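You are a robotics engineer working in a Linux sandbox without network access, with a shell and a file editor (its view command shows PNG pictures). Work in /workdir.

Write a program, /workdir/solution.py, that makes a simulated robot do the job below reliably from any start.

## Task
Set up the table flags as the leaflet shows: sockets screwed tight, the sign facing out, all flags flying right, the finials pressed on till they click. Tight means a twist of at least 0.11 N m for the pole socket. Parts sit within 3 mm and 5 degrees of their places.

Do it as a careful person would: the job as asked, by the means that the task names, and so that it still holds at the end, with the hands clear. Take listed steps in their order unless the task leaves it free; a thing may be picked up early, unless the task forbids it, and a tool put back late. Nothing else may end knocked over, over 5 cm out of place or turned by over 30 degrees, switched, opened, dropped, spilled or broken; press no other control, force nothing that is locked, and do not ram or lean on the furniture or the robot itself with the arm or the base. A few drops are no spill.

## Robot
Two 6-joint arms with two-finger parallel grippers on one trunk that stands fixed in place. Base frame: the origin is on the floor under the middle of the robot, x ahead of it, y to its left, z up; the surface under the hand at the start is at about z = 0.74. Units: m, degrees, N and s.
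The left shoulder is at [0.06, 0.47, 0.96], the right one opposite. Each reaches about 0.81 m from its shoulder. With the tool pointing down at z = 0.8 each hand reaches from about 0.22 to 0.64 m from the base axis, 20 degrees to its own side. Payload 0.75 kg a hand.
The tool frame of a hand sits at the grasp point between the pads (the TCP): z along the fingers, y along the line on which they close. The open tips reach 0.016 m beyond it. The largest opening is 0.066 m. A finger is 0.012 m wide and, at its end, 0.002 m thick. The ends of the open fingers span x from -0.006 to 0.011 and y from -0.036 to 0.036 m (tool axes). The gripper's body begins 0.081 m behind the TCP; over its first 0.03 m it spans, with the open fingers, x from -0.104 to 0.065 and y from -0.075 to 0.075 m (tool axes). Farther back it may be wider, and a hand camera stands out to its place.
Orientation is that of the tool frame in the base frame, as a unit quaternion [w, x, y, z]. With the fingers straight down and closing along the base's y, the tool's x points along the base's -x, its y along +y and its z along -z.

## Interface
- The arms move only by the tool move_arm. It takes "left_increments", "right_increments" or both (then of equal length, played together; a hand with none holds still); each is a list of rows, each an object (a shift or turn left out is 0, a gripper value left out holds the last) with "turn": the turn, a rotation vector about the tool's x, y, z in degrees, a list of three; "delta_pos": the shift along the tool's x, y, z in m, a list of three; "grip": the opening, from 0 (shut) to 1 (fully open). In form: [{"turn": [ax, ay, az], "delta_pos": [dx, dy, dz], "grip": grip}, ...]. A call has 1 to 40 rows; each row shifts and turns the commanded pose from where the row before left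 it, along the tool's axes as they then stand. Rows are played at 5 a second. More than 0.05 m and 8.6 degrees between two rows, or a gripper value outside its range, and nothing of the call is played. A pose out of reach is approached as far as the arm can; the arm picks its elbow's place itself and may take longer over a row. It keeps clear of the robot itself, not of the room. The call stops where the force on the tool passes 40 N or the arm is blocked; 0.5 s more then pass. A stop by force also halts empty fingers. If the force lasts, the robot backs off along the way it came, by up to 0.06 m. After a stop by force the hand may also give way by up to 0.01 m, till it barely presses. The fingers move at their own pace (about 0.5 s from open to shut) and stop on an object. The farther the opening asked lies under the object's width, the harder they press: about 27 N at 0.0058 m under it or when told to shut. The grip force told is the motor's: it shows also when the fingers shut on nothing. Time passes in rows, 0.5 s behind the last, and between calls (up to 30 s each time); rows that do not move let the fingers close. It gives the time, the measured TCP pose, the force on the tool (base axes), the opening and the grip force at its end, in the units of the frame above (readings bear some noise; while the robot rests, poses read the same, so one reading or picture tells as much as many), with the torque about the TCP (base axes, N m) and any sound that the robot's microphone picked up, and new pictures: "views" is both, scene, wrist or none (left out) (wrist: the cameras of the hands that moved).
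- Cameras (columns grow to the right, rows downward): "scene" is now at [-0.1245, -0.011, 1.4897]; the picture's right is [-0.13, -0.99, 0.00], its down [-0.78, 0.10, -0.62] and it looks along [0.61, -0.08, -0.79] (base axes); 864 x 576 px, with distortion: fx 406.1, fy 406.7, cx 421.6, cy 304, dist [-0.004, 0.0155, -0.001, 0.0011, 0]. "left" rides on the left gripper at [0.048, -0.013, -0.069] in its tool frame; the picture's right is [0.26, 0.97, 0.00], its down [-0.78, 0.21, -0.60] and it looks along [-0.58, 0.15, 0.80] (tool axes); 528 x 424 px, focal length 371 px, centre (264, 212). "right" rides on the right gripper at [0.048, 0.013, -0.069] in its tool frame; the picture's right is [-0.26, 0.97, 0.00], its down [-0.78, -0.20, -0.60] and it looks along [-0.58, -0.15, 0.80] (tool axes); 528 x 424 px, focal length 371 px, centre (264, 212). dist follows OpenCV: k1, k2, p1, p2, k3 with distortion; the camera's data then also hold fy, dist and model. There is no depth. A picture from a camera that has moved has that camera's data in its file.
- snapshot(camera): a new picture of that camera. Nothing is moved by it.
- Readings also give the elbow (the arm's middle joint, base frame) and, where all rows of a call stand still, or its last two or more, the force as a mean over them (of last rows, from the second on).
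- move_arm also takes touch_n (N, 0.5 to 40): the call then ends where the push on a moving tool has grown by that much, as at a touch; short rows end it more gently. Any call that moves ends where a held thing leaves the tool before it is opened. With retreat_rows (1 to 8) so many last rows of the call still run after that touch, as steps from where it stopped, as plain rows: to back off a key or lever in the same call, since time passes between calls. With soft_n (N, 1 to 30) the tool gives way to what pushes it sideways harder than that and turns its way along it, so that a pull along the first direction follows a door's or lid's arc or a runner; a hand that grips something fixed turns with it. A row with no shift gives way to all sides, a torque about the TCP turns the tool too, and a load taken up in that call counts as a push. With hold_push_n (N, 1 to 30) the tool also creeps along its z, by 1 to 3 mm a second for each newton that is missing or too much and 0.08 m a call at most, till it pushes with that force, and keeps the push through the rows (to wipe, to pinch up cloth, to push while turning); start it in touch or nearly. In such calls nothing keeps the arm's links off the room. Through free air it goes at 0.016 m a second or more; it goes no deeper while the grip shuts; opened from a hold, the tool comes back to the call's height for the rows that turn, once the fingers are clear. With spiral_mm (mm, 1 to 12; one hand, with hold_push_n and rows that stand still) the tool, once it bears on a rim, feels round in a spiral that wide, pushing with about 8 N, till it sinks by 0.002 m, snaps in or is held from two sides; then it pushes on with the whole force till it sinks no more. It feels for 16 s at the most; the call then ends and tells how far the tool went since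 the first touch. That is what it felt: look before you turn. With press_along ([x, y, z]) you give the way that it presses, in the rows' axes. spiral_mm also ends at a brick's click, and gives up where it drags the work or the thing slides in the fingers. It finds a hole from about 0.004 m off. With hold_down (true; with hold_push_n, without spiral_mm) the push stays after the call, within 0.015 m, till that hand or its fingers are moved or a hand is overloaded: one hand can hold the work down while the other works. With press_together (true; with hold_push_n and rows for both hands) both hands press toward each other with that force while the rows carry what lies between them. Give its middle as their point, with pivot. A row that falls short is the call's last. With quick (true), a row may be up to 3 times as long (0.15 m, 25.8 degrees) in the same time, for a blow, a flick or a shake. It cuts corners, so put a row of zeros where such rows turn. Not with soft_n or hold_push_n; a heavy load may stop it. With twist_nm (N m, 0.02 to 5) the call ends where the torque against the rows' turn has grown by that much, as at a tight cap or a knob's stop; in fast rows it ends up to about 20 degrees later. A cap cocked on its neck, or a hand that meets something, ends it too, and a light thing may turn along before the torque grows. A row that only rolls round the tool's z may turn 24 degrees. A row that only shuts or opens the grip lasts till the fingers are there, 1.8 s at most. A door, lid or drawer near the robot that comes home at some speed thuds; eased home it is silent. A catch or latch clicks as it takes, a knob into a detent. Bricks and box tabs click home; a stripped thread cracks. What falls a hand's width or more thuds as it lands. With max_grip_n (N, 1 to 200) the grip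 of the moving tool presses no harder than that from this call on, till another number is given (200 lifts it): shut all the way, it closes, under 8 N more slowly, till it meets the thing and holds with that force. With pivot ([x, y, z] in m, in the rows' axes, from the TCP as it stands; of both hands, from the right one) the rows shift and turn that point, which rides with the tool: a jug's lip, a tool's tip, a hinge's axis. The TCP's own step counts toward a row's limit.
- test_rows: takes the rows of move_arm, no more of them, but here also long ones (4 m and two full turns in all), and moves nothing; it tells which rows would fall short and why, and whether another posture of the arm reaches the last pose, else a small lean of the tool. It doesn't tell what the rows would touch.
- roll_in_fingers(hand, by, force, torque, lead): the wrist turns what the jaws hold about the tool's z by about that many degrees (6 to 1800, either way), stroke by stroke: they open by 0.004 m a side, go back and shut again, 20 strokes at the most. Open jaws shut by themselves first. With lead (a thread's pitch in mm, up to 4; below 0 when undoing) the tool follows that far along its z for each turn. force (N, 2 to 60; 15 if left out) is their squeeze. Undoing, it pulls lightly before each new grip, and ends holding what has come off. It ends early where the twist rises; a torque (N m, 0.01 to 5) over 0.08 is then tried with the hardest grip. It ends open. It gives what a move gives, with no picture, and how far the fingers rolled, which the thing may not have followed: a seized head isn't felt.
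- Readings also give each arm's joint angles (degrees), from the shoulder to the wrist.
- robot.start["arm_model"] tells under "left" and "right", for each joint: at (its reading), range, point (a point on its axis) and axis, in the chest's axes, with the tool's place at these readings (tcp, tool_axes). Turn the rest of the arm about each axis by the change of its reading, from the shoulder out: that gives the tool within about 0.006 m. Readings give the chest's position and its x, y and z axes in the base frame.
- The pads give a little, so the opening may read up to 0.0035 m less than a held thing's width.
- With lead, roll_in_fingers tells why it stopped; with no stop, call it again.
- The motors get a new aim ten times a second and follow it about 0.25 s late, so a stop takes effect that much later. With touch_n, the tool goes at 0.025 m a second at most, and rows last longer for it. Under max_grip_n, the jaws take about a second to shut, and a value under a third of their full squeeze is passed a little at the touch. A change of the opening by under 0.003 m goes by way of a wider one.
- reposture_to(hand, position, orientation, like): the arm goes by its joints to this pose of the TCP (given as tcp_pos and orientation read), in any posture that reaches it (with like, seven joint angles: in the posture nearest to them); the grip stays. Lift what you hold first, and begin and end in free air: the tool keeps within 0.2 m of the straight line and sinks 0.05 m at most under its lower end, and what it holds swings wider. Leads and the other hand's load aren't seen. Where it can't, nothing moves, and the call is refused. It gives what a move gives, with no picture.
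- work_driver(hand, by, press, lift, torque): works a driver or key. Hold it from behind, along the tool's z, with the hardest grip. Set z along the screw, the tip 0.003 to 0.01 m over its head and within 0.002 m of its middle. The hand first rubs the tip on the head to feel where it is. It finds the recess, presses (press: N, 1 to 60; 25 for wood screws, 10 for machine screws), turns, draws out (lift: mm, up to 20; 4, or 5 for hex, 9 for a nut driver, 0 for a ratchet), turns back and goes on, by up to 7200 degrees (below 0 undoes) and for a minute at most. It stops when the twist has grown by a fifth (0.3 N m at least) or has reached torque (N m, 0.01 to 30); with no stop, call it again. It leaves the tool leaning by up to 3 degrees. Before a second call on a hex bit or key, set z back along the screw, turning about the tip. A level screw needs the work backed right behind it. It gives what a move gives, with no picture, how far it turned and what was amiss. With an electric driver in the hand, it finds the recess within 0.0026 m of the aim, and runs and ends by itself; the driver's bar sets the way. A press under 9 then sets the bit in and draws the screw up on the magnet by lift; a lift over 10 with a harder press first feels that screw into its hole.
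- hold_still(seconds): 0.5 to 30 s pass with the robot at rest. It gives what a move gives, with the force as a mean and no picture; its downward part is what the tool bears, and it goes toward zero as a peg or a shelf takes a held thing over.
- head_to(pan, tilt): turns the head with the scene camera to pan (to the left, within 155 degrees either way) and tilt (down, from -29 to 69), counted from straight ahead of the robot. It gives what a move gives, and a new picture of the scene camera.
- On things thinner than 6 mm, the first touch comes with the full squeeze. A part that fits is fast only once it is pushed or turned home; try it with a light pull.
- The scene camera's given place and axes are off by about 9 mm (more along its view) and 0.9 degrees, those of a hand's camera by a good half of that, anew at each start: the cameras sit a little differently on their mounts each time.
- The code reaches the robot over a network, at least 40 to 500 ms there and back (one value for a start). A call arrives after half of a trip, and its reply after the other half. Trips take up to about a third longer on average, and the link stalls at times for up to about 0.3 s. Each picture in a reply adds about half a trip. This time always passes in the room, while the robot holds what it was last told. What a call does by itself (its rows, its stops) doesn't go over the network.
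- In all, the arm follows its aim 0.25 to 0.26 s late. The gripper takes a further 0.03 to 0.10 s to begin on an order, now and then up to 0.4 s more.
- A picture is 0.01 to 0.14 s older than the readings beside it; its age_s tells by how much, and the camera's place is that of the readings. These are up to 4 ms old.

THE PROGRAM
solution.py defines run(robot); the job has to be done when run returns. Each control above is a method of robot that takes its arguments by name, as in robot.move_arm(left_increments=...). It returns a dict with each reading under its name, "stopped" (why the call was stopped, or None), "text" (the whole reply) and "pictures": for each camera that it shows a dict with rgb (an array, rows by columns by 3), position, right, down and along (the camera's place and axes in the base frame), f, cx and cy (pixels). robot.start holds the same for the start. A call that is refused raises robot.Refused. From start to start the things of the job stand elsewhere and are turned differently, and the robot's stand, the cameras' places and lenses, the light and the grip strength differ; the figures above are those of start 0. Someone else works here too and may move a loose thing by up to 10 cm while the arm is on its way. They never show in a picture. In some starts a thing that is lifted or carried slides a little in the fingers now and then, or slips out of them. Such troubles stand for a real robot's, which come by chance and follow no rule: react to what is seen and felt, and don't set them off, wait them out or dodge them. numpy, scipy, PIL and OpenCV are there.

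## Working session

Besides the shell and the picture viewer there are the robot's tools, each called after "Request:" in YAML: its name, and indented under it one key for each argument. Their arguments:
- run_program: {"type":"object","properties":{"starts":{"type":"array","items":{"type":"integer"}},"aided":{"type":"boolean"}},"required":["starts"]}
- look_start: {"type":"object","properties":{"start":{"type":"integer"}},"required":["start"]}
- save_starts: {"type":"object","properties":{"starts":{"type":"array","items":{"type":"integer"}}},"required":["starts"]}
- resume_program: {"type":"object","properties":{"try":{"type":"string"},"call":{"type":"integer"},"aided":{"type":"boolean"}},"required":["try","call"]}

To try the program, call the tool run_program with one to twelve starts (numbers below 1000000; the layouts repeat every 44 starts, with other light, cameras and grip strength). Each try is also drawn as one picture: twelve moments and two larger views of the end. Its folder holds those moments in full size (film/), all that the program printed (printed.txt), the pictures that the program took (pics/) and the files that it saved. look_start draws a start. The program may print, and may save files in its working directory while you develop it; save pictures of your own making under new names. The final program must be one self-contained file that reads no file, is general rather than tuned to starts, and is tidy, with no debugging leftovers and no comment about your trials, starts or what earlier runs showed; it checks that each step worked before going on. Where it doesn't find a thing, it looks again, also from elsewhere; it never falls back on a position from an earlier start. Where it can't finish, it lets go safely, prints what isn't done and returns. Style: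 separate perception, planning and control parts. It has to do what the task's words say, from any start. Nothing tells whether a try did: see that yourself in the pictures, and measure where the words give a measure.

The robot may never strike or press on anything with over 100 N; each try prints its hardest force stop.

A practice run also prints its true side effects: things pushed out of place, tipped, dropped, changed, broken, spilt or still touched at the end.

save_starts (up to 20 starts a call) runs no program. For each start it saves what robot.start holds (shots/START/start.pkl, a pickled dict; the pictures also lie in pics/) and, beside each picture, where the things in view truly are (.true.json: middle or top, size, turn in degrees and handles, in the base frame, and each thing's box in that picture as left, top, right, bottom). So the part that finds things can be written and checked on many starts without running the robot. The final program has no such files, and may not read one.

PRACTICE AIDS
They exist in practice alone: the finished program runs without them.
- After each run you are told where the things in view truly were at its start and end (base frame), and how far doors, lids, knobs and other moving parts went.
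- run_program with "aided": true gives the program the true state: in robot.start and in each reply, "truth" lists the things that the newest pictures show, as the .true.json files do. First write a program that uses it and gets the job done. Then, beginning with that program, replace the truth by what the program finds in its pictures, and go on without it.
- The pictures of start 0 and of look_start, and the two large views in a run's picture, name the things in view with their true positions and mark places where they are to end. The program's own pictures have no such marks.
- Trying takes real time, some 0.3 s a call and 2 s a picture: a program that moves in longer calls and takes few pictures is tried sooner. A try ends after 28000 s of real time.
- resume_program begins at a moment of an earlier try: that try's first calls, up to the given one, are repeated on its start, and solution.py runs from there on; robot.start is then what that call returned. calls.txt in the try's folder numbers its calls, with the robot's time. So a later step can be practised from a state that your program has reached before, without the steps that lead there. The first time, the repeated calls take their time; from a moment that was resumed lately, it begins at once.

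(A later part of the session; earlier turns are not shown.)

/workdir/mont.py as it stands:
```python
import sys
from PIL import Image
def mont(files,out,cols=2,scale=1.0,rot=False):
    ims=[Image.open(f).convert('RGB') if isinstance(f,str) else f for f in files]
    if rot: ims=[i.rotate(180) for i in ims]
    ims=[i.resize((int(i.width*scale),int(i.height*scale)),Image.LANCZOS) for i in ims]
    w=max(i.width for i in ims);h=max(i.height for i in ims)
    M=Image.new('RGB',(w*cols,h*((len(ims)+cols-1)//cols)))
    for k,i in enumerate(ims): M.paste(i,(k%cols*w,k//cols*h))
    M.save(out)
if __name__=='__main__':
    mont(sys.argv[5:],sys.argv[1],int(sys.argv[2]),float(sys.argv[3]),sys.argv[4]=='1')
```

```bash
cd /workdir && for s in 0 1 6; do echo "=== $s"; awk '/STEP again/{p=1} p' runs/033_start$s/dev.txt | grep -v sink | cut -c1-200 | head -40; done
```

```text
=== 0
STEP again 59 94.2
stock po0 po0 poL235 fl2 fl1 fl1 si2 so2 so2 so0 fi2 fi3 fi156 plinth (array([60.,  0.]), -90.0)
lying [-62.9 304.6 746.9] [-219.3  215.4  746.9]
SETBACK neither hand can bring the pole to its place
STEP again 62 101.4
stock po0 po0 poL4 fl2 fl1 fl1 si2 so2 so0 so2 fi6 fi2 fi1 plinth (array([60.,  0.]), -90.0)
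lying [ 27.  166.8 755.9] [ -1.2 -10.9 755.9]
SETBACK neither hand can bring the pole to its place
STEP again 63 104.2
stock po0 po0 poL234 fl2 fl1 fl2 si2 so2 so0 so2 fi3 fi2 fi156 plinth (array([60.,  0.]), -90.0)
lying [-64.6 304.3 746.9] [-219.   211.7  746.9]
SETBACK neither hand can bring the pole to its place
STEP again 64 107.0
stock po0 po0 poL183 fl2 fl1 fl2 si2 so1 so3 so0 fi6 fi2 fi156 plinth (array([60.,  0.]), -90.0)
lying [  6.1 421.6 755.9] [-163.5  361.2  755.9]
plan pole 9.9 left [-193.2  147.7  860. ]
l look 17 c68 sup 0.00/0 inn [-0.1 -0.   0. ] 0.0
    find pole 0.16/300 moved [-10.1  -5.6   0.2] c [-88.1 384.  758.2] tilt 88.7 T [100 354 839] -90 0
SETBACK the pole is not where it was
STEP again 72 129.7
stock po0 po0 poL237 fl2 fl1 fl1 si2 so1 so0 so2 fi2 fi3 fi154 plinth (array([60.,  0.]), -90.0)
lying [-69.3 302.6 755.9] [-224.9  212.1  755.9]
plan pole 5.7 left [-133.2  207.7  860. ]
l look 19 c76 sup 0.00/0 inn [-0.1  0.2 -0.1] 0.0
    find pole 0.18/192 moved [-6.7 -5.2 -0.1] c [-152.7  250.2  756.1] tilt 89.8 T [  9  79 756] -178 90
SETBACK the pole is not where it was
END 80 146.7
=== 1
STEP again 59 93.9
stock po0 po0 poL159 fl2 fl0 fl2 si1 so4 so2 so3 fi2 fi1 fi156 plinth []
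lying [-195.9  211.   755.9] [-27.3 274.  755.9]
plan pole 7.8 left [-194.9  -59.5  860. ]
l look 14 c65 sup 0.00/0 inn [0.1 0.  0. ] 0.0
    find pole 0.21/267 moved [-6.3 -1.  -0.4] c [-117.   238.8  753.4] tilt 91.3 T [-126   84  756] -53 90
SETBACK the pole is not where it was
STEP again 69 114.0
stock po0 po0 poL159 fl2 fl0 fl2 si2 so3 so2 so2 fi2 fi1 fi156 plinth []
lying [-27.9 273.4 755.9] [-196.7  210.8  756. ]
plan pole 7.3 left [-134.9   60.5  860. ]
l look 16 c73 sup 0.00/0 inn [-0.1 -0.   0.1] 0.0
    find pole 0.12/125 moved [ 0.8 -0.   0.2] c [-111.7  242.8  755.9] tilt 90.1 T [-126   84  756] -53 90
SETBACK the pole is not where it was
STEP again 77 131.6
stock po0 po0 poL159 fl2 fl0 fl2 si1 so3 so2 so3 fi2 fi2 fi156 plinth []
lying [-195.9  210.4  755.9] [-27.6 274.3 755.9]
SETBACK neither hand can bring the pole to its place
STEP again 78 132.6
stock po0 po0 poL159 fl2 fl0 fl2 si1 so4 so1 so2 fi2 fi1 fi156 plinth []
lying [-28.2 272.7 755.9] [-197.9  212.6  756. ]
plan pole 7.4 left [-194.9  -59.5  860. ]
l look 19 c82 sup 0.00/0 inn [-0.1 -0.1  0.2] 0.0
    find pole 0.15/134 moved [-8.1  4.1 -1.5] c [-121.6  248.2  755.8] tilt 89.1 T [-126   84  756] -53 90
SETBACK the pole is not where it was
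STEP again 86 153.1
stock po0 po0 poL159 fl2 fl0 fl2 si1 so4 so2 so3 fi2 fi2 fi156 plinth []
lying [-196.   210.2  755.9] [-27.7 273.8 755.9]
plan pole 8.4 left [-194.9    0.5  860. ]
l look 21 c91 sup 0.00/0 inn [-0.2 -0.5 -0.4] 0.1
    find pole 0.17/182 moved [-12.2  -3.1   3.8] c [-123.3  236.8  757.2] tilt 91.6 T [-126   84  756] -53 90
SETBACK the pole is not where it was
END 96 169.6
=== 6
STEP again 61 98.8
stock po0 po0 poL141 fl1 fl1 fl3 si1 so2 so1 so4 fi3 fi5 fi219 plinth []
lying [ 27.7 342.2 755.9] [-108.8  224.8  755.9]
plan pole 7.1 left [-196.2   42.9  860. ]
l look 14 c67 sup 0.00/0 inn [-0.1  0.1 -0. ] 0.0
    find pole 0.20/215 moved [-2.2  0.8  0.5] c [-41.4 282.7 756.2] tilt 90.1 T [100 292 839] -90 0
SETBACK the pole is not where it was
STEP again 71 120.7
stock po0 po0 poL141 fl1 fl1 fl3 si1 so2 so1 so4 fi3 fi1 fi216 plinth []
lying [ 27.8 342.  755.9] [-108.8  224.8  755.9]
plan pole 8.2 left [-196.2  -17.1  860. ]
l look 16 c75 sup 0.00/0 inn [-0.1  0.2 -0. ] 0.0
    find pole 0.16/213 moved [-3.3 -2.9  0.8] c [-44.3 281.1 756.2] tilt 90.3 T [100 292 839] -90 0
SETBACK the pole is not where it was
STEP again 79 138.2
stock po0 po0 poL1 fl1 fl1 fl3 si1 so2 so2 so1 fi3 fi3 fi1 plinth []
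lying [-37.  122.6 755.9] [-37.6 -57.4 755.9]
plan pole 9.0 right [-196.2  -17.1  860. ]
r look 18 c83 sup 0.77/52 inn [-0.4 -7.   2. ] 0.8
    find pole 0.81/270 moved [-6.4  0.9 -1.8] c [-44.5  33.5 754.4] tilt 89.9 T [-37  32 756] 179 90
r look 19 c85 sup 0.94/31 inn [-0.  -0.   0.4] 0.0
    find pole 0.77/305 moved [ 1.  -1.7 -1.7] c [-43.4  31.9 754. ] tilt 89.0 T [-37  32 756] 179 90
    opening 6.3 28.8
r look 20 c89 sup 0.74/53 inn [ 1.2  0.7 -0.6] 0.2 held 0.71/91 pad [-10.7   0.2  54.3] c [-42.1  32.6 785. ] tilt 83.8 T [-37  32 788] 178 90
plan pole 0.0 right False
r look 21 c93 sup 0.00/0 inn [ 1.1 -0.5  0.2] 0.2 held 0.91/90 pad [-8.2  0.3 54.6] c [ 74.1  -1.5 912.9] tilt 3.4 T [ 79  -1 914] -167 7
END 93 162.9
```

```bash
cd /workdir && cat dev/p2z_survey.py; cat dev/p3z_grasps.py
```

```text
def find_board(view):
    """The board's pose in the base frame, from a picture of the scene camera, or None. Sets the view's pose."""
    pieces = [(BOARD, 1.0), (PLINTH, 1.0), (SLOT_RIM, 0.5)]
    best = -np.inf, None
    for x, y, yaw in product((0.35, 0.45, 0.55), (-0.2, -0.1, 0, 0.1), (-8, -4, 0, 4, 8)):
        where = pose([x, y, 0], turn_z(yaw * DEG))
        shifts = np.array(list(product(np.arange(-5, 5.1, 1), np.arange(-5, 5.1, 1), [0]))) * 0.01
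        score = np.zeros(len(shifts))
        for solids, weight in pieces:
            for tone, points, normals in view.outline(solids, inverse(view.told) @ where, step=12.0):
                pixels = view.pixels(points + (shifts @ view.told[:3, :3])[:, None])
                edge = contrast(tone, view.colours(pixels - 4 * normals), view.colours(pixels + 4 * normals))
                score += weight * edge.mean(1)
        best = max(best, (score.max(), shifted(where, shifts[score.argmax()])), key=lambda entry: entry[0])
    guess = best[1]
    doubt = spread(np.array([8, 8, 1]), np.array([0.1, 0.1, 2.5])) + seen_from(inverse(guess) @ view.told, spread(9, 0.7))
    groups = [BOARD, PLINTH, SLOT_RIM] + [[solid] for solid in WOODWORK[:3]]
    fit = fit_pose([Sight(view, groups, inverse(view.told))], guess, doubt, tries=4)
    if fit.support < 0.4:
        return None
    view.pose = inverse(fit.pose) @ view.told
    level = turn_between(fit.pose[:3, 2], UP)
    origin = view.told[:3, 3] + level @ (fit.pose[:3, 3] - view.told[:3, 3])
    return pose(origin * [1, 1, 0], level @ fit.pose[:3, :3])


BOARD_COLOUR = np.array([73, 77, 79])
# For each colour: its hue and how far that may stray, in degrees, and its usual saturation.
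PAINTS = {'brass': (44, 16, 0.5), 'teal': (177, 25, 0.55), 'orange': (25, 10, 0.7), 'purple': (275, 35, 0.35),
          'red': (6, 14, 0.5)}
PAINTED = {'socket': SHAPES['socket'], 'finial': SHAPES['finial'], 'pole': SHAPES['pole'][:1],
           'flag': SHAPES['flag'][1:], 'sign': SHAPES['sign']}


def surface_z(spot):
    """The height of what a loose part rests on at this spot."""
    solid = FURNITURE[:3]
    return solid[((solid[:, 0, :2] < spot[:2]) & (spot[:2] < solid[:, 1, :2])).all(1), 1, 2].max(initial=TABLE_Z)


def resting_poses(kind):
    """The ways in which a part can stand or lie, with the middle of its paint over the origin."""
    turns = [turn_z(yaw * DEG) for yaw in {'flag': range(0, 360, 10), 'sign': range(-90, 90, 10)}.get(kind, [0])]
    if kind in ROUND:
        turns += [turn_z(yaw * DEG) @ turn_y(np.pi / 2) for yaw in range(0, 360, 10 if kind == 'pole' else 30)]
    points = np.concatenate([solid.points for solid in SHAPES[kind]])
    paint = np.concatenate([solid.points for solid in PAINTED[kind]])
    middle = (paint.min(0) + paint.max(0)) / 2
    return [(pose(np.r_[-(r @ middle)[:2], -(points @ r[2]).min()], r), middle) for r in turns]


class Survey:
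    """Finds the loose parts by their colours in a picture of the scene camera."""

    def __init__(self, view):
        self.view, self.to_camera = view, inverse(view.pose)
        board = np.median(view.smooth[self.mask(BOARD) > 0], axis=0)
        balanced = view.smooth * (BOARD_COLOUR / board / 255).astype(np.float32)
        self.hue, self.saturation, _ = cv2.split(cv2.cvtColor(balanced, cv2.COLOR_RGB2HSV))
        self.open = self.mask([block((-300, 165), (-540, 560), (740, 790)), block((-300, 100), (-420, 0), (740, 825))])
        self.explain(SLOT_RIM + WOODWORK)

    def mask(self, solids):
        """How much of each pixel the solids cover."""
        result = np.zeros(self.view.size[::-1], np.uint8)
        for solid in solids:
            corners = self.view.pixels(self.view.hull(carry(self.to_camera, solid.points)))
            cv2.fillConvexPoly(result, np.round(corners * 16).astype(np.int32), 1, shift=4)
        return result.astype(np.float32)

    def explain(self, solids):
        """Takes what is known out of the search."""
        self.open *= 1 - cv2.dilate(self.mask(solids), np.ones((3, 3)))

    def paint(self, colour):
        hue, stray, usual = PAINTS[colour]
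        return (np.abs((self.hue - hue + 180) % 360 - 180) < stray) * np.clip(4 * self.saturation / usual - 2.6, 0, 1)

    def shows(self, part):
        """The share of a part's paint that is seen where the part should be."""
        mask = self.mask([solid.at(part.pose) for solid in PAINTED[part.kind]])
        return (mask * self.paint(part.colour)).sum() / max(mask.sum(), 1)

    def match(self, kind, paint, pixel, rest, middle):
        """Slides one resting pose's silhouette round a pixel: (how well it covers the paint, pose)."""
        height, spot = carry(rest, middle)[2], np.array([0, 0, BOARD_Z])
        for _ in range(2):
            spot = self.view.on_level(pixel, surface_z(spot) + height)
        where = shifted(rest, spot - height * UP)
        mask = self.mask([solid.at(where) for solid in PAINTED[kind]])
        x, y, w, h = cv2.boundingRect(mask.astype(np.uint8))
        reach = 10
        if min(x, y) < reach + 2 or (self.view.size - [x + w, y + h]).min() < reach + 2:
            return 0.0, where
        shape = mask[y - 2:y + h + 2, x - 2:x + w + 2]
        window = np.s_[y - 2 - reach:y + h + 2 + reach, x - 2 - reach:x + w + 2 + reach]
        inside, around, known = (cv2.matchTemplate(image[window], template, cv2.TM_CCORR) for image, template in (
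            (paint, shape), (paint, cv2.dilate(shape, np.ones((5, 5))) - shape), (1 - self.open, shape)))
        score = inside / (shape.sum() - 0.5 * known + around) * (0.88 + 0.12 * rest[2, 2])
        _, best, _, place = cv2.minMaxLoc(score)
        return best, shifted(where, self.view.on_level(pixel + np.array(place) - reach, spot[2]) - spot)

    def search(self, kind, colour):
        """The likeliest pose for a part that is not yet accounted for, or None."""
        paint = (self.paint(colour) * self.open).astype(np.float32)
        _, _, stats, pixels = cv2.connectedComponentsWithStats((paint > 0.5).astype(np.uint8))
        found = [self.match(kind, paint, pixel, *rest) for pixel in pixels[1:][stats[1:, cv2.CC_STAT_AREA] >= 8]
                 for rest in resting_poses(kind)]
        found = sorted(found, key=lambda entry: -entry[0])
        if not found or found[0][0] < 0.25:
            return None
        if kind in SET_DOWN:
            return found[0][1]
        sight = Sight(self.view, [SHAPES[kind]], self.to_camera)
        fits = [refine([sight], where, where, resting_doubt(where, 4, 4), (3.5, 2.5, 2.5))
                for score, where in found[:40] if score > 0.7 * found[0][0]]
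        return max(fits, key=lambda fit: fit.score).pose


def identify(view, kind, spot):
    """How a small part stands or lies near a spot, from a close picture."""
    sight, fits = Sight(view, [SHAPES[kind]], inverse(view.pose)), []
    for rest, _ in resting_poses(kind):
        where = shifted(rest, np.r_[spot[:2], surface_z(spot)])
        doubt = resting_doubt(where, 8, 1, 2, 1) if rest[2, 2] > 0.5 else resting_doubt(where, 8, 12, 4, 12)
        middle = pose(HEIGHT[kind] / 2 * UP)
        fits.append(fit_pose([sight], where, seen_from(middle, doubt), tries=2))
    return max(fits, key=lambda fit: fit.score * fit.support)


def resting_doubt(where, shift, yaw, lift=0.5, tilt=0.3):
    """The covariance, in its own frame, of a part that may have slid and turned on its surface."""
    level = spread(np.array([shift, shift, lift]), np.array([tilt, tilt, yaw]))
    return seen_from(pose(rotation=where[:3, :3].T), level)


PAD = np.array([0.003, 0.0, 0.006])
STAND_OFF = 0.045
WIDTH = {'socket': 0.0184, 'finial': 0.0166, 'pole': 0.008, 'flag': 0.014, 'sign': 0.004}
OPENING = {'socket': 0.040, 'finial': 0.036, 'pole': 0.030, 'flag': 0.034, 'sign': 0.024}


@dataclass(eq=False)
class Grasp:
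    """A way to hold a part: the part's pose in the tool's frame, and how much it is disliked."""
    in_hand: np.ndarray
    cost: float


def grasp(height, lean, cost=0.0, heading=0, aside=0, short=0, shallow=0):
    """The pads meet at this height on the part, or short of it; in mm and degrees, and in the part's axes."""
    axes = grip_axes(heading * DEG, lean * DEG)
    spot = np.array([0, aside, height]) - turn_z(heading * DEG)[:, 0] * short - axes[:, 2] * shallow
    return Grasp(inverse(pose(spot * MM - axes @ PAD, axes)), cost)


FITTING_GRASPS = {
    'socket': ([grasp(29, lean, (lean / 50) ** 2) for lean in range(0, 71, 10)]
               + [grasp(29, lean, 0.5 + (lean / 50) ** 2, shallow=4) for lean in (50, 60, 70)]),
    'finial': ([grasp(20.4, lean, ((lean - 35) / 40) ** 2) for lean in range(10, 91, 10)]
               + [grasp(20.4, lean, 0.5 + ((lean - 35) / 40) ** 2, shallow=4.5) for lean in range(40, 91, 10)]),
    'pole': [grasp(52, lean, ((lean - 50) / 30) ** 2) for lean in (50, 60, 70)],
    'flag': ([grasp(23, lean, ((lean - 50) / 40) ** 2 + (off / 45) ** 4, -90 + off, short=abs(off) / 13)
              for lean in (40, 50, 60, 70) for off in (-30, -15, 0, 15, 30, 40)]
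             + [grasp(height, lean, cost + (off / 15) ** 2, 90 + off) for off in (-10, 0)
                for height, lean, cost in ((60, 10, 0.5), (60, 20, 0.5), (60, 30, 0.5), (62, 39, 1.5))]),
    'sign': [grasp(24, lean, (lean / 50) ** 2 + (aside / 50) ** 2, 90 * side, -aside * side)
             for lean in (0, 15, 30, 45) for side in (1, -1) for aside in (0, 20, 40)],
}
ODD_LEANS = (-110, -90, -70, -50, -40, -30, -20, 80, 100)
PASSING_GRASPS = {
    'socket': FITTING_GRASPS['socket'] + [grasp(29, lean, 1 + abs(lean) / 70, shallow=4) for lean in ODD_LEANS],
    'finial': FITTING_GRASPS['finial'] + [grasp(20.4, lean, 1 + abs(lean) / 70, shallow=4.5)
                                          for lean in ODD_LEANS + (-140, -125, 115, 130, 145)],
    'pole': ([grasp(height, lean, ((lean - 50) / 40) ** 2) for height in (130, 155) for lean in (30, 45, 60, 75, 90)]
             + [grasp(height, lean, 3.0, shallow=6.5) for height in (52, 115) for lean in (60, 75, 90, 105)]),
    'flag': [grasp(58, lean, 0.0, 90, -80) for lean in (0, 15, 30, 45)],
    'sign': FITTING_GRASPS['sign'],
}


def on_cloth(kind, in_hand):
    return kind == 'flag' and carry(inverse(in_hand), PAD)[1] < -0.03


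def held_flat(kind, in_hand):
    return kind == 'sign' or on_cloth(kind, in_hand)


def centred(kind, in_hand):
    """The nearest pose in the hand that the two flat pads allow."""
    normal, axis, spot = in_hand[:3, 0], in_hand[:3, 2], carry(inverse(in_hand), PAD)
    if held_flat(kind, in_hand):
        swing, spot = turn_between(normal, [0, np.sign(normal[1]), 0]), spot * [0, 1, 1]
    elif kind == 'finial':
        swing, spot = np.eye(3), BALL * UP
    else:
        swing, spot = turn_between(axis, unit(axis * [1, 0, 1])), spot * UP
    return pose(carry(in_hand, spot) * [1, 0, 1], swing @ in_hand[:3, :3]) @ pose(-spot)


def tool_poses(kind, where, in_hand):
    """The tool's poses, with the fingers closing level, that hold a part at this pose."""
    first = -yaw_of(where @ inverse(in_hand)) if where[2, 2] > 0.9 else 0.0
    spins = first + np.arange(0, 360, 10) * DEG if kind in ROUND else [0.0]
    tools = [where @ pose(rotation=turn_z(angle)) @ inverse(in_hand) for angle in spins]
    return [tool for tool in tools if abs(tool[2, 1]) < 0.09 or kind not in ROUND]


def backed(tool, distance=STAND_OFF):
    return tool @ pose([0, 0, -distance])


def visit(space, kind, where, rise, in_hand, keep=0.0):
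    """The easiest way to take or leave a part that goes up by rise: (cost, tool pose, raised tool pose).

    A flag turns on its pole, so high up it may fly another way.
    """
    def moved(tool, swing, height):
        return shifted(where, height * UP) @ pose(rotation=turn_z(swing * DEG)) @ inverse(where) @ tool

    swings = range(-45, 46, 15) if kind == 'flag' and rise > HEIGHT[kind] else [0]
    runs = ([tool, backed(tool), moved(tool, swing, rise)] + [moved(tool, swing, 0.0)] * bool(swing)
            for tool in tool_poses(kind, where, in_hand) for swing in swings)
    cost, run = space.easiest(runs, lambda run: gap(run[0], run[2])[1], keep)
    return (cost, run[0], run[2]) if run else (cost, None, None)


def viewpoint(space, mount, spot, slope, width=0.0, across=None):
    """A tool pose whose camera has a clear sight of a spot and so much round it: (cost, pose).

    The camera looks down at about the given slope and, if it can, at right angles to across.
    """
    def aimed(heading, lean, distance):
        axes = grip_axes(heading * DEG, lean * DEG)
        ray = axes @ mount[:3, :3] @ unit([0, -0.28 if width else -0.12, 1])
        return [pose(spot - distance * ray - axes @ mount[:3, 3], axes)]

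    def dislike(run):
        line = carry(run[0], mount[:3, 3]) - spot
        distance, ray = np.linalg.norm(line), unit(line)
        sight = spot + np.arange(0.03, distance, 0.008)[:, None] * ray
        blocked = space.room(np.c_[sight, np.full(len(sight), 0.005)]) < 0
        skew = 0.0 if across is None else ray @ unit(across * [1, 1, 0])
        return (5 * blocked + 6 * skew ** 2 + 6 * (np.arcsin(ray[2]) - slope) ** 2
                + ((distance - 0.13 - 0.45 * width) / 0.12) ** 2)

    choices = (aimed(*entry) for entry in product(range(-100, 101, 10), range(-20, 71, 15), (0.14, 0.18, 0.23, 0.29)))
    cost, run = space.easiest(choices, dislike, keep=0.012)
    return cost, run and run[0]


def side_step(space, view, mount, start, bearer):
    """Where a hand's camera, covered as in the view, sees a bearer's top better than at start; None if nowhere near."""
    def seen(tool):
        to_camera = inverse(tool @ mount)
        top = [carry(to_camera, bearer.top)]
        return sum((cdist(points, top) < 0.045).sum() for _, points, _ in view.outline(bearer.solids(), to_camera))

    steps = product((0.0, -0.025, -0.05, -0.08, -0.11), (0.0, -0.02, 0.02, -0.04, 0.04), [0.0])
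    goals = [shifted(start, turn_z(yaw_of(start)) @ step) for step in steps]
    runs = [between(start, goal, 4) for goal in goals if seen(goal) > 1.6 * seen(start) + 15]
    run = space.easiest(runs, lambda run: 12 * gap(start, run[-1])[0] - 0.1 * seen(run[-1]))[1]
    return run and run[-1]


def outward(hand, spot):
    """The heading from a hand's shoulder to a spot."""
    away = spot - carry(hand.calibration.base, hand.linkage.shoulder)
    return np.arctan2(away[1], away[0])


def calibration_poses(hand):
    """Unlike tool poses from which the plinth is in full view, the farthest first."""
    sign = hand.linkage.sign
    for aside, slope, width, heading in ((0.02, 50, 0.35, 10), (0.06, 70, 0.2, 50), (0.04, 40, 0.15, 25)):
        spot, across = np.array([0.06, -sign * aside, PLINTH_Z]), turn_z(sign * heading * DEG)[:, 1]
        tool = viewpoint(hand.space(FULL_OPENING), hand.mount, spot, slope * DEG, width, across)[1]
        if tool is not None:
            yield tool


@dataclass
class Arc:
    """The headings between which a hand can turn a socket, and the one that points away from its shoulder."""
    merit: float = -np.inf
    hand: object = None
    lean: float = 0.0
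    low: float = 0.0
    high: float = 0.0
    outward: float = 0.0


def neck_grasp(lean):
    return grasp(28, lean)


def base_grasp(lean):
    """The fingertips on a socket's base, with their lowest corner just clear of the plinth."""
    return grasp(2.4 + 3.9 * np.cos(lean * DEG) + 6.4 * np.sin(lean * DEG), lean, shallow=5)


def widest_arc(hand, socket):
    space, best = hand.space(0.030, ignore=[socket, hand.other]), Arc()
    away = outward(hand, socket.foot)
    headings = away + np.arange(-100, 101, 5) * DEG

    def free(lean, heading):
        neck, base = (pose(socket.foot, turn_z(heading)) @ inverse(hold(lean).in_hand) for hold in (neck_grasp, base_grasp))
        return space.posture(base) is not None and space.easiest([[neck, backed(neck)]])[0] < 3 + space.whim

    for lean in range(0, 71, 10):
        for is_free, group in groupby(headings, key=partial(free, lean)):
            run = list(group)
            if is_free and len(run) > 4:
                merit = run[-1] - run[0] - 0.7 * lean * DEG
                best = max(best, Arc(merit, hand, lean, run[0], run[-1], away), key=lambda arc: arc.merit)
    return best


# Once a part is held, a way may pass this much closer to things than a plan would.
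LENIENCE = 0.003


@dataclass
class Carry:
    """How a part gets to its place: the hand that takes it and, if it must be gripped anew, where and how."""
    cost: float = np.inf
    hand: object = None
    hold: Grasp = None
    station: np.ndarray = None
    next_holds: dict = None


def stations(part, base, parts, lying=False):
    """Poses between the two arms at which a part can be gripped anew: on the board, or in the air."""
    middle = base[1, 3]
    if part.kind not in SET_DOWN:
        return [pose([base[0, 3] + x, middle + y, z], turn_z(yaw * DEG)) for x, y, z in
                product((0.24, 0.30), (-0.06, 0, 0.06), (0.86,)) for yaw in ((0,) if part.kind in ROUND else (-20, 0, 20))]
    spots = [np.array([x, middle + y, BOARD_Z]) for x, y in product((-0.125, -0.085, -0.045), (-0.1, -0.05, 0, 0.05, 0.1, 0.2))]
    others = np.concatenate([FIXED_BEADS] + [carry_beads(other.pose, BEADS[other.kind]) for other in parts if other is not part])
    spots = [spot for spot in spots if cdist([spot], others[:, :3]).min() > 0.045]
    if lying:
        return [shifted(rest, spot) for spot in spots[::2] for rest, _ in resting_poses(part.kind)[1::2]]
    return [pose(spot) for spot in spots]


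def grasp_costs(space, kind, grasps, where, rise):
    """The cost of each grasp that can take or leave a part at this pose."""
    costs = {hold: visit(space, kind, where, rise, hold.in_hand)[0] for hold in grasps}
    return {hold: cost for hold, cost in costs.items() if np.isfinite(cost)}


def best_grasp(space, kind, costs, where, rise):
    """Of grasps with their costs so far, the best that also serves at this pose: (cost, grasp, tool pose)."""
    best = np.inf, None, None
    for hold in sorted(costs, key=lambda hold: costs[hold] + hold.cost):
        if costs[hold] + hold.cost < best[0]:
            cost, tool, _ = visit(space, kind, where, rise, hold.in_hand)
            best = min(best, (costs[hold] + hold.cost + cost, hold, tool), key=lambda entry: entry[0])
    return best


def taking_space(taker, part, giver_spheres):
    """The room for a hand that takes a part from the other one, with its fingers open and shut."""
    space = taker.space(OPENING[part.kind], ignore=[part, taker.other], also=giver_spheres)
    space.moving = np.r_[space.moving, hand_beads(WIDTH[part.kind])[:2 * len(FINGER_BEADS)]]
    return space


def plan_passing(part, giver, taker, next_holds, extra, limit, lying=False):
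    """The easiest way, if it costs under limit, for the giver to bring a part to where the taker gets one of these holds."""
    kind, best = part.kind, Carry(limit)
    least = extra + min((cost + hold.cost for hold, cost in next_holds.items()), default=np.inf)
    if least >= limit or taker.load is part and taker is not giver:
        return Carry()
    space, lift = giver.space(OPENING[kind], ignore=[part, giver.other]), LIFT if kind in SET_DOWN else 0.0
    if giver.load is part:
        picks = {Grasp(giver.in_hand, 0.0): 0.0}
    else:
        picks = grasp_costs(space, kind, PASSING_GRASPS[kind], part.pose, part.rise)
    for station in stations(part, giver.calibration.base, giver.parts, lying):
        first, hold, tool = best_grasp(space, kind, picks, station, lift)
        if first + least < best.cost:
            there = [] if kind in SET_DOWN else [giver.spheres(tool), giver.spheres(backed(tool))]
            second = best_grasp(taking_space(taker, part, there), kind, next_holds, station, lift)[0]
            best = min(best, Carry(first + extra + second, giver, hold, station, next_holds), key=lambda way: way.cost)
    return best if best.hand else Carry()


def plan_carry(hands, part, seat, rise):
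    """The easiest way to bring a part, loose or held, to a seat that it goes down into from rise above."""
    kind, best = part.kind, Carry()
    holder = next((hand for hand in hands if hand.load is part), None)
    spaces = {hand: hand.space(OPENING[kind], ignore=[part, hand.other]) for hand in hands}
    if holder and not on_cloth(kind, holder.in_hand):
        if np.isfinite(visit(spaces[holder], kind, seat, rise, holder.in_hand, -LENIENCE)[0]):
            return Carry(0.0, holder)
    fits = {hand: grasp_costs(spaces[hand], kind, FITTING_GRASPS[kind], seat, rise) for hand in hands}
    for hand in [] if holder else hands:
        cost, hold, _ = best_grasp(spaces[hand], kind, fits[hand], part.pose, part.rise)
        best = min(best, Carry(cost, hand, hold), key=lambda way: way.cost)
    pairs = [(giver, taker) for giver, taker in product(hands, hands) if giver is not taker or kind in SET_DOWN]
    detours = [(giver, taker, fits[taker], 2.0, False) for giver, taker in pairs]
    if kind in SET_DOWN and not part.upright:
        detours += [(giver, taker, fits[taker], 4.0, True) for giver, taker in pairs]
    if kind not in SET_DOWN and holder:
        detours += [(holder, holder.other, dict.fromkeys(FITTING_GRASPS[kind] + PASSING_GRASPS[kind], 0.0), 30.0, False)]
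    for giver, taker, next_holds, extra, lying in detours:
        best = min(best, plan_passing(part, giver, taker, next_holds, extra, best.cost, lying), key=lambda way: way.cost)
    return best


def plan_swing(hands, part):
    """The hand and tool pose with which a part is best turned round its pole to the heading of the board."""
    best = np.inf, None, None
    turned = part.pose @ pose(rotation=turn_z(-yaw_of(part.pose)))
    for hand in hands:
        space = hand.space(OPENING[part.kind], ignore=[part, hand.other])
        costs = grasp_costs(space, part.kind, FITTING_GRASPS[part.kind], turned, 0.0)
        cost, _, tool = best_grasp(space, part.kind, costs, part.pose, 0.0)
        best = min(best, (cost, hand, tool), key=lambda entry: entry[0])
    return best[1:]
```

```bash
cd /workdir && ls runs/033_start1/dbg | tail -22; ls runs/033_start0/dbg | tail -12; ls runs/033_start1/pics | tail -5
```

```text
001_scene.jpg
002_.jpg
003_.jpg
004_.jpg
005_.jpg
006_.jpg
007_.jpg
008_scene.jpg
009_.jpg
010_.jpg
011_pole.jpg
012_pole.jpg
013_scene.jpg
014_.jpg
015_scene.jpg
016_.jpg
017_scene.jpg
018_scene.jpg
019_.jpg
020_scene.jpg
021_.jpg
008_scene.jpg
009_.jpg
010_.jpg
011_pole.jpg
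012_pole.jpg
013_scene.jpg
014_scene.jpg
015_scene.jpg
016_scene.jpg
017_.jpg
018_scene.jpg
019_.jpg
102_left.png
108_scene.json
108_scene.png
112_left.json
112_left.png
```

```bash
cd /workdir && python3 mont.py v/a.png 2 1.0 0 runs/033_start1/dbg/013_scene.jpg runs/033_start0/dbg/013_scene.jpg runs/033_start6/dbg/013_scene.jpg runs/033_start2/dbg/$(ls runs/033_start2/dbg | grep scene | tail -1)
```

```text
(no output)
```

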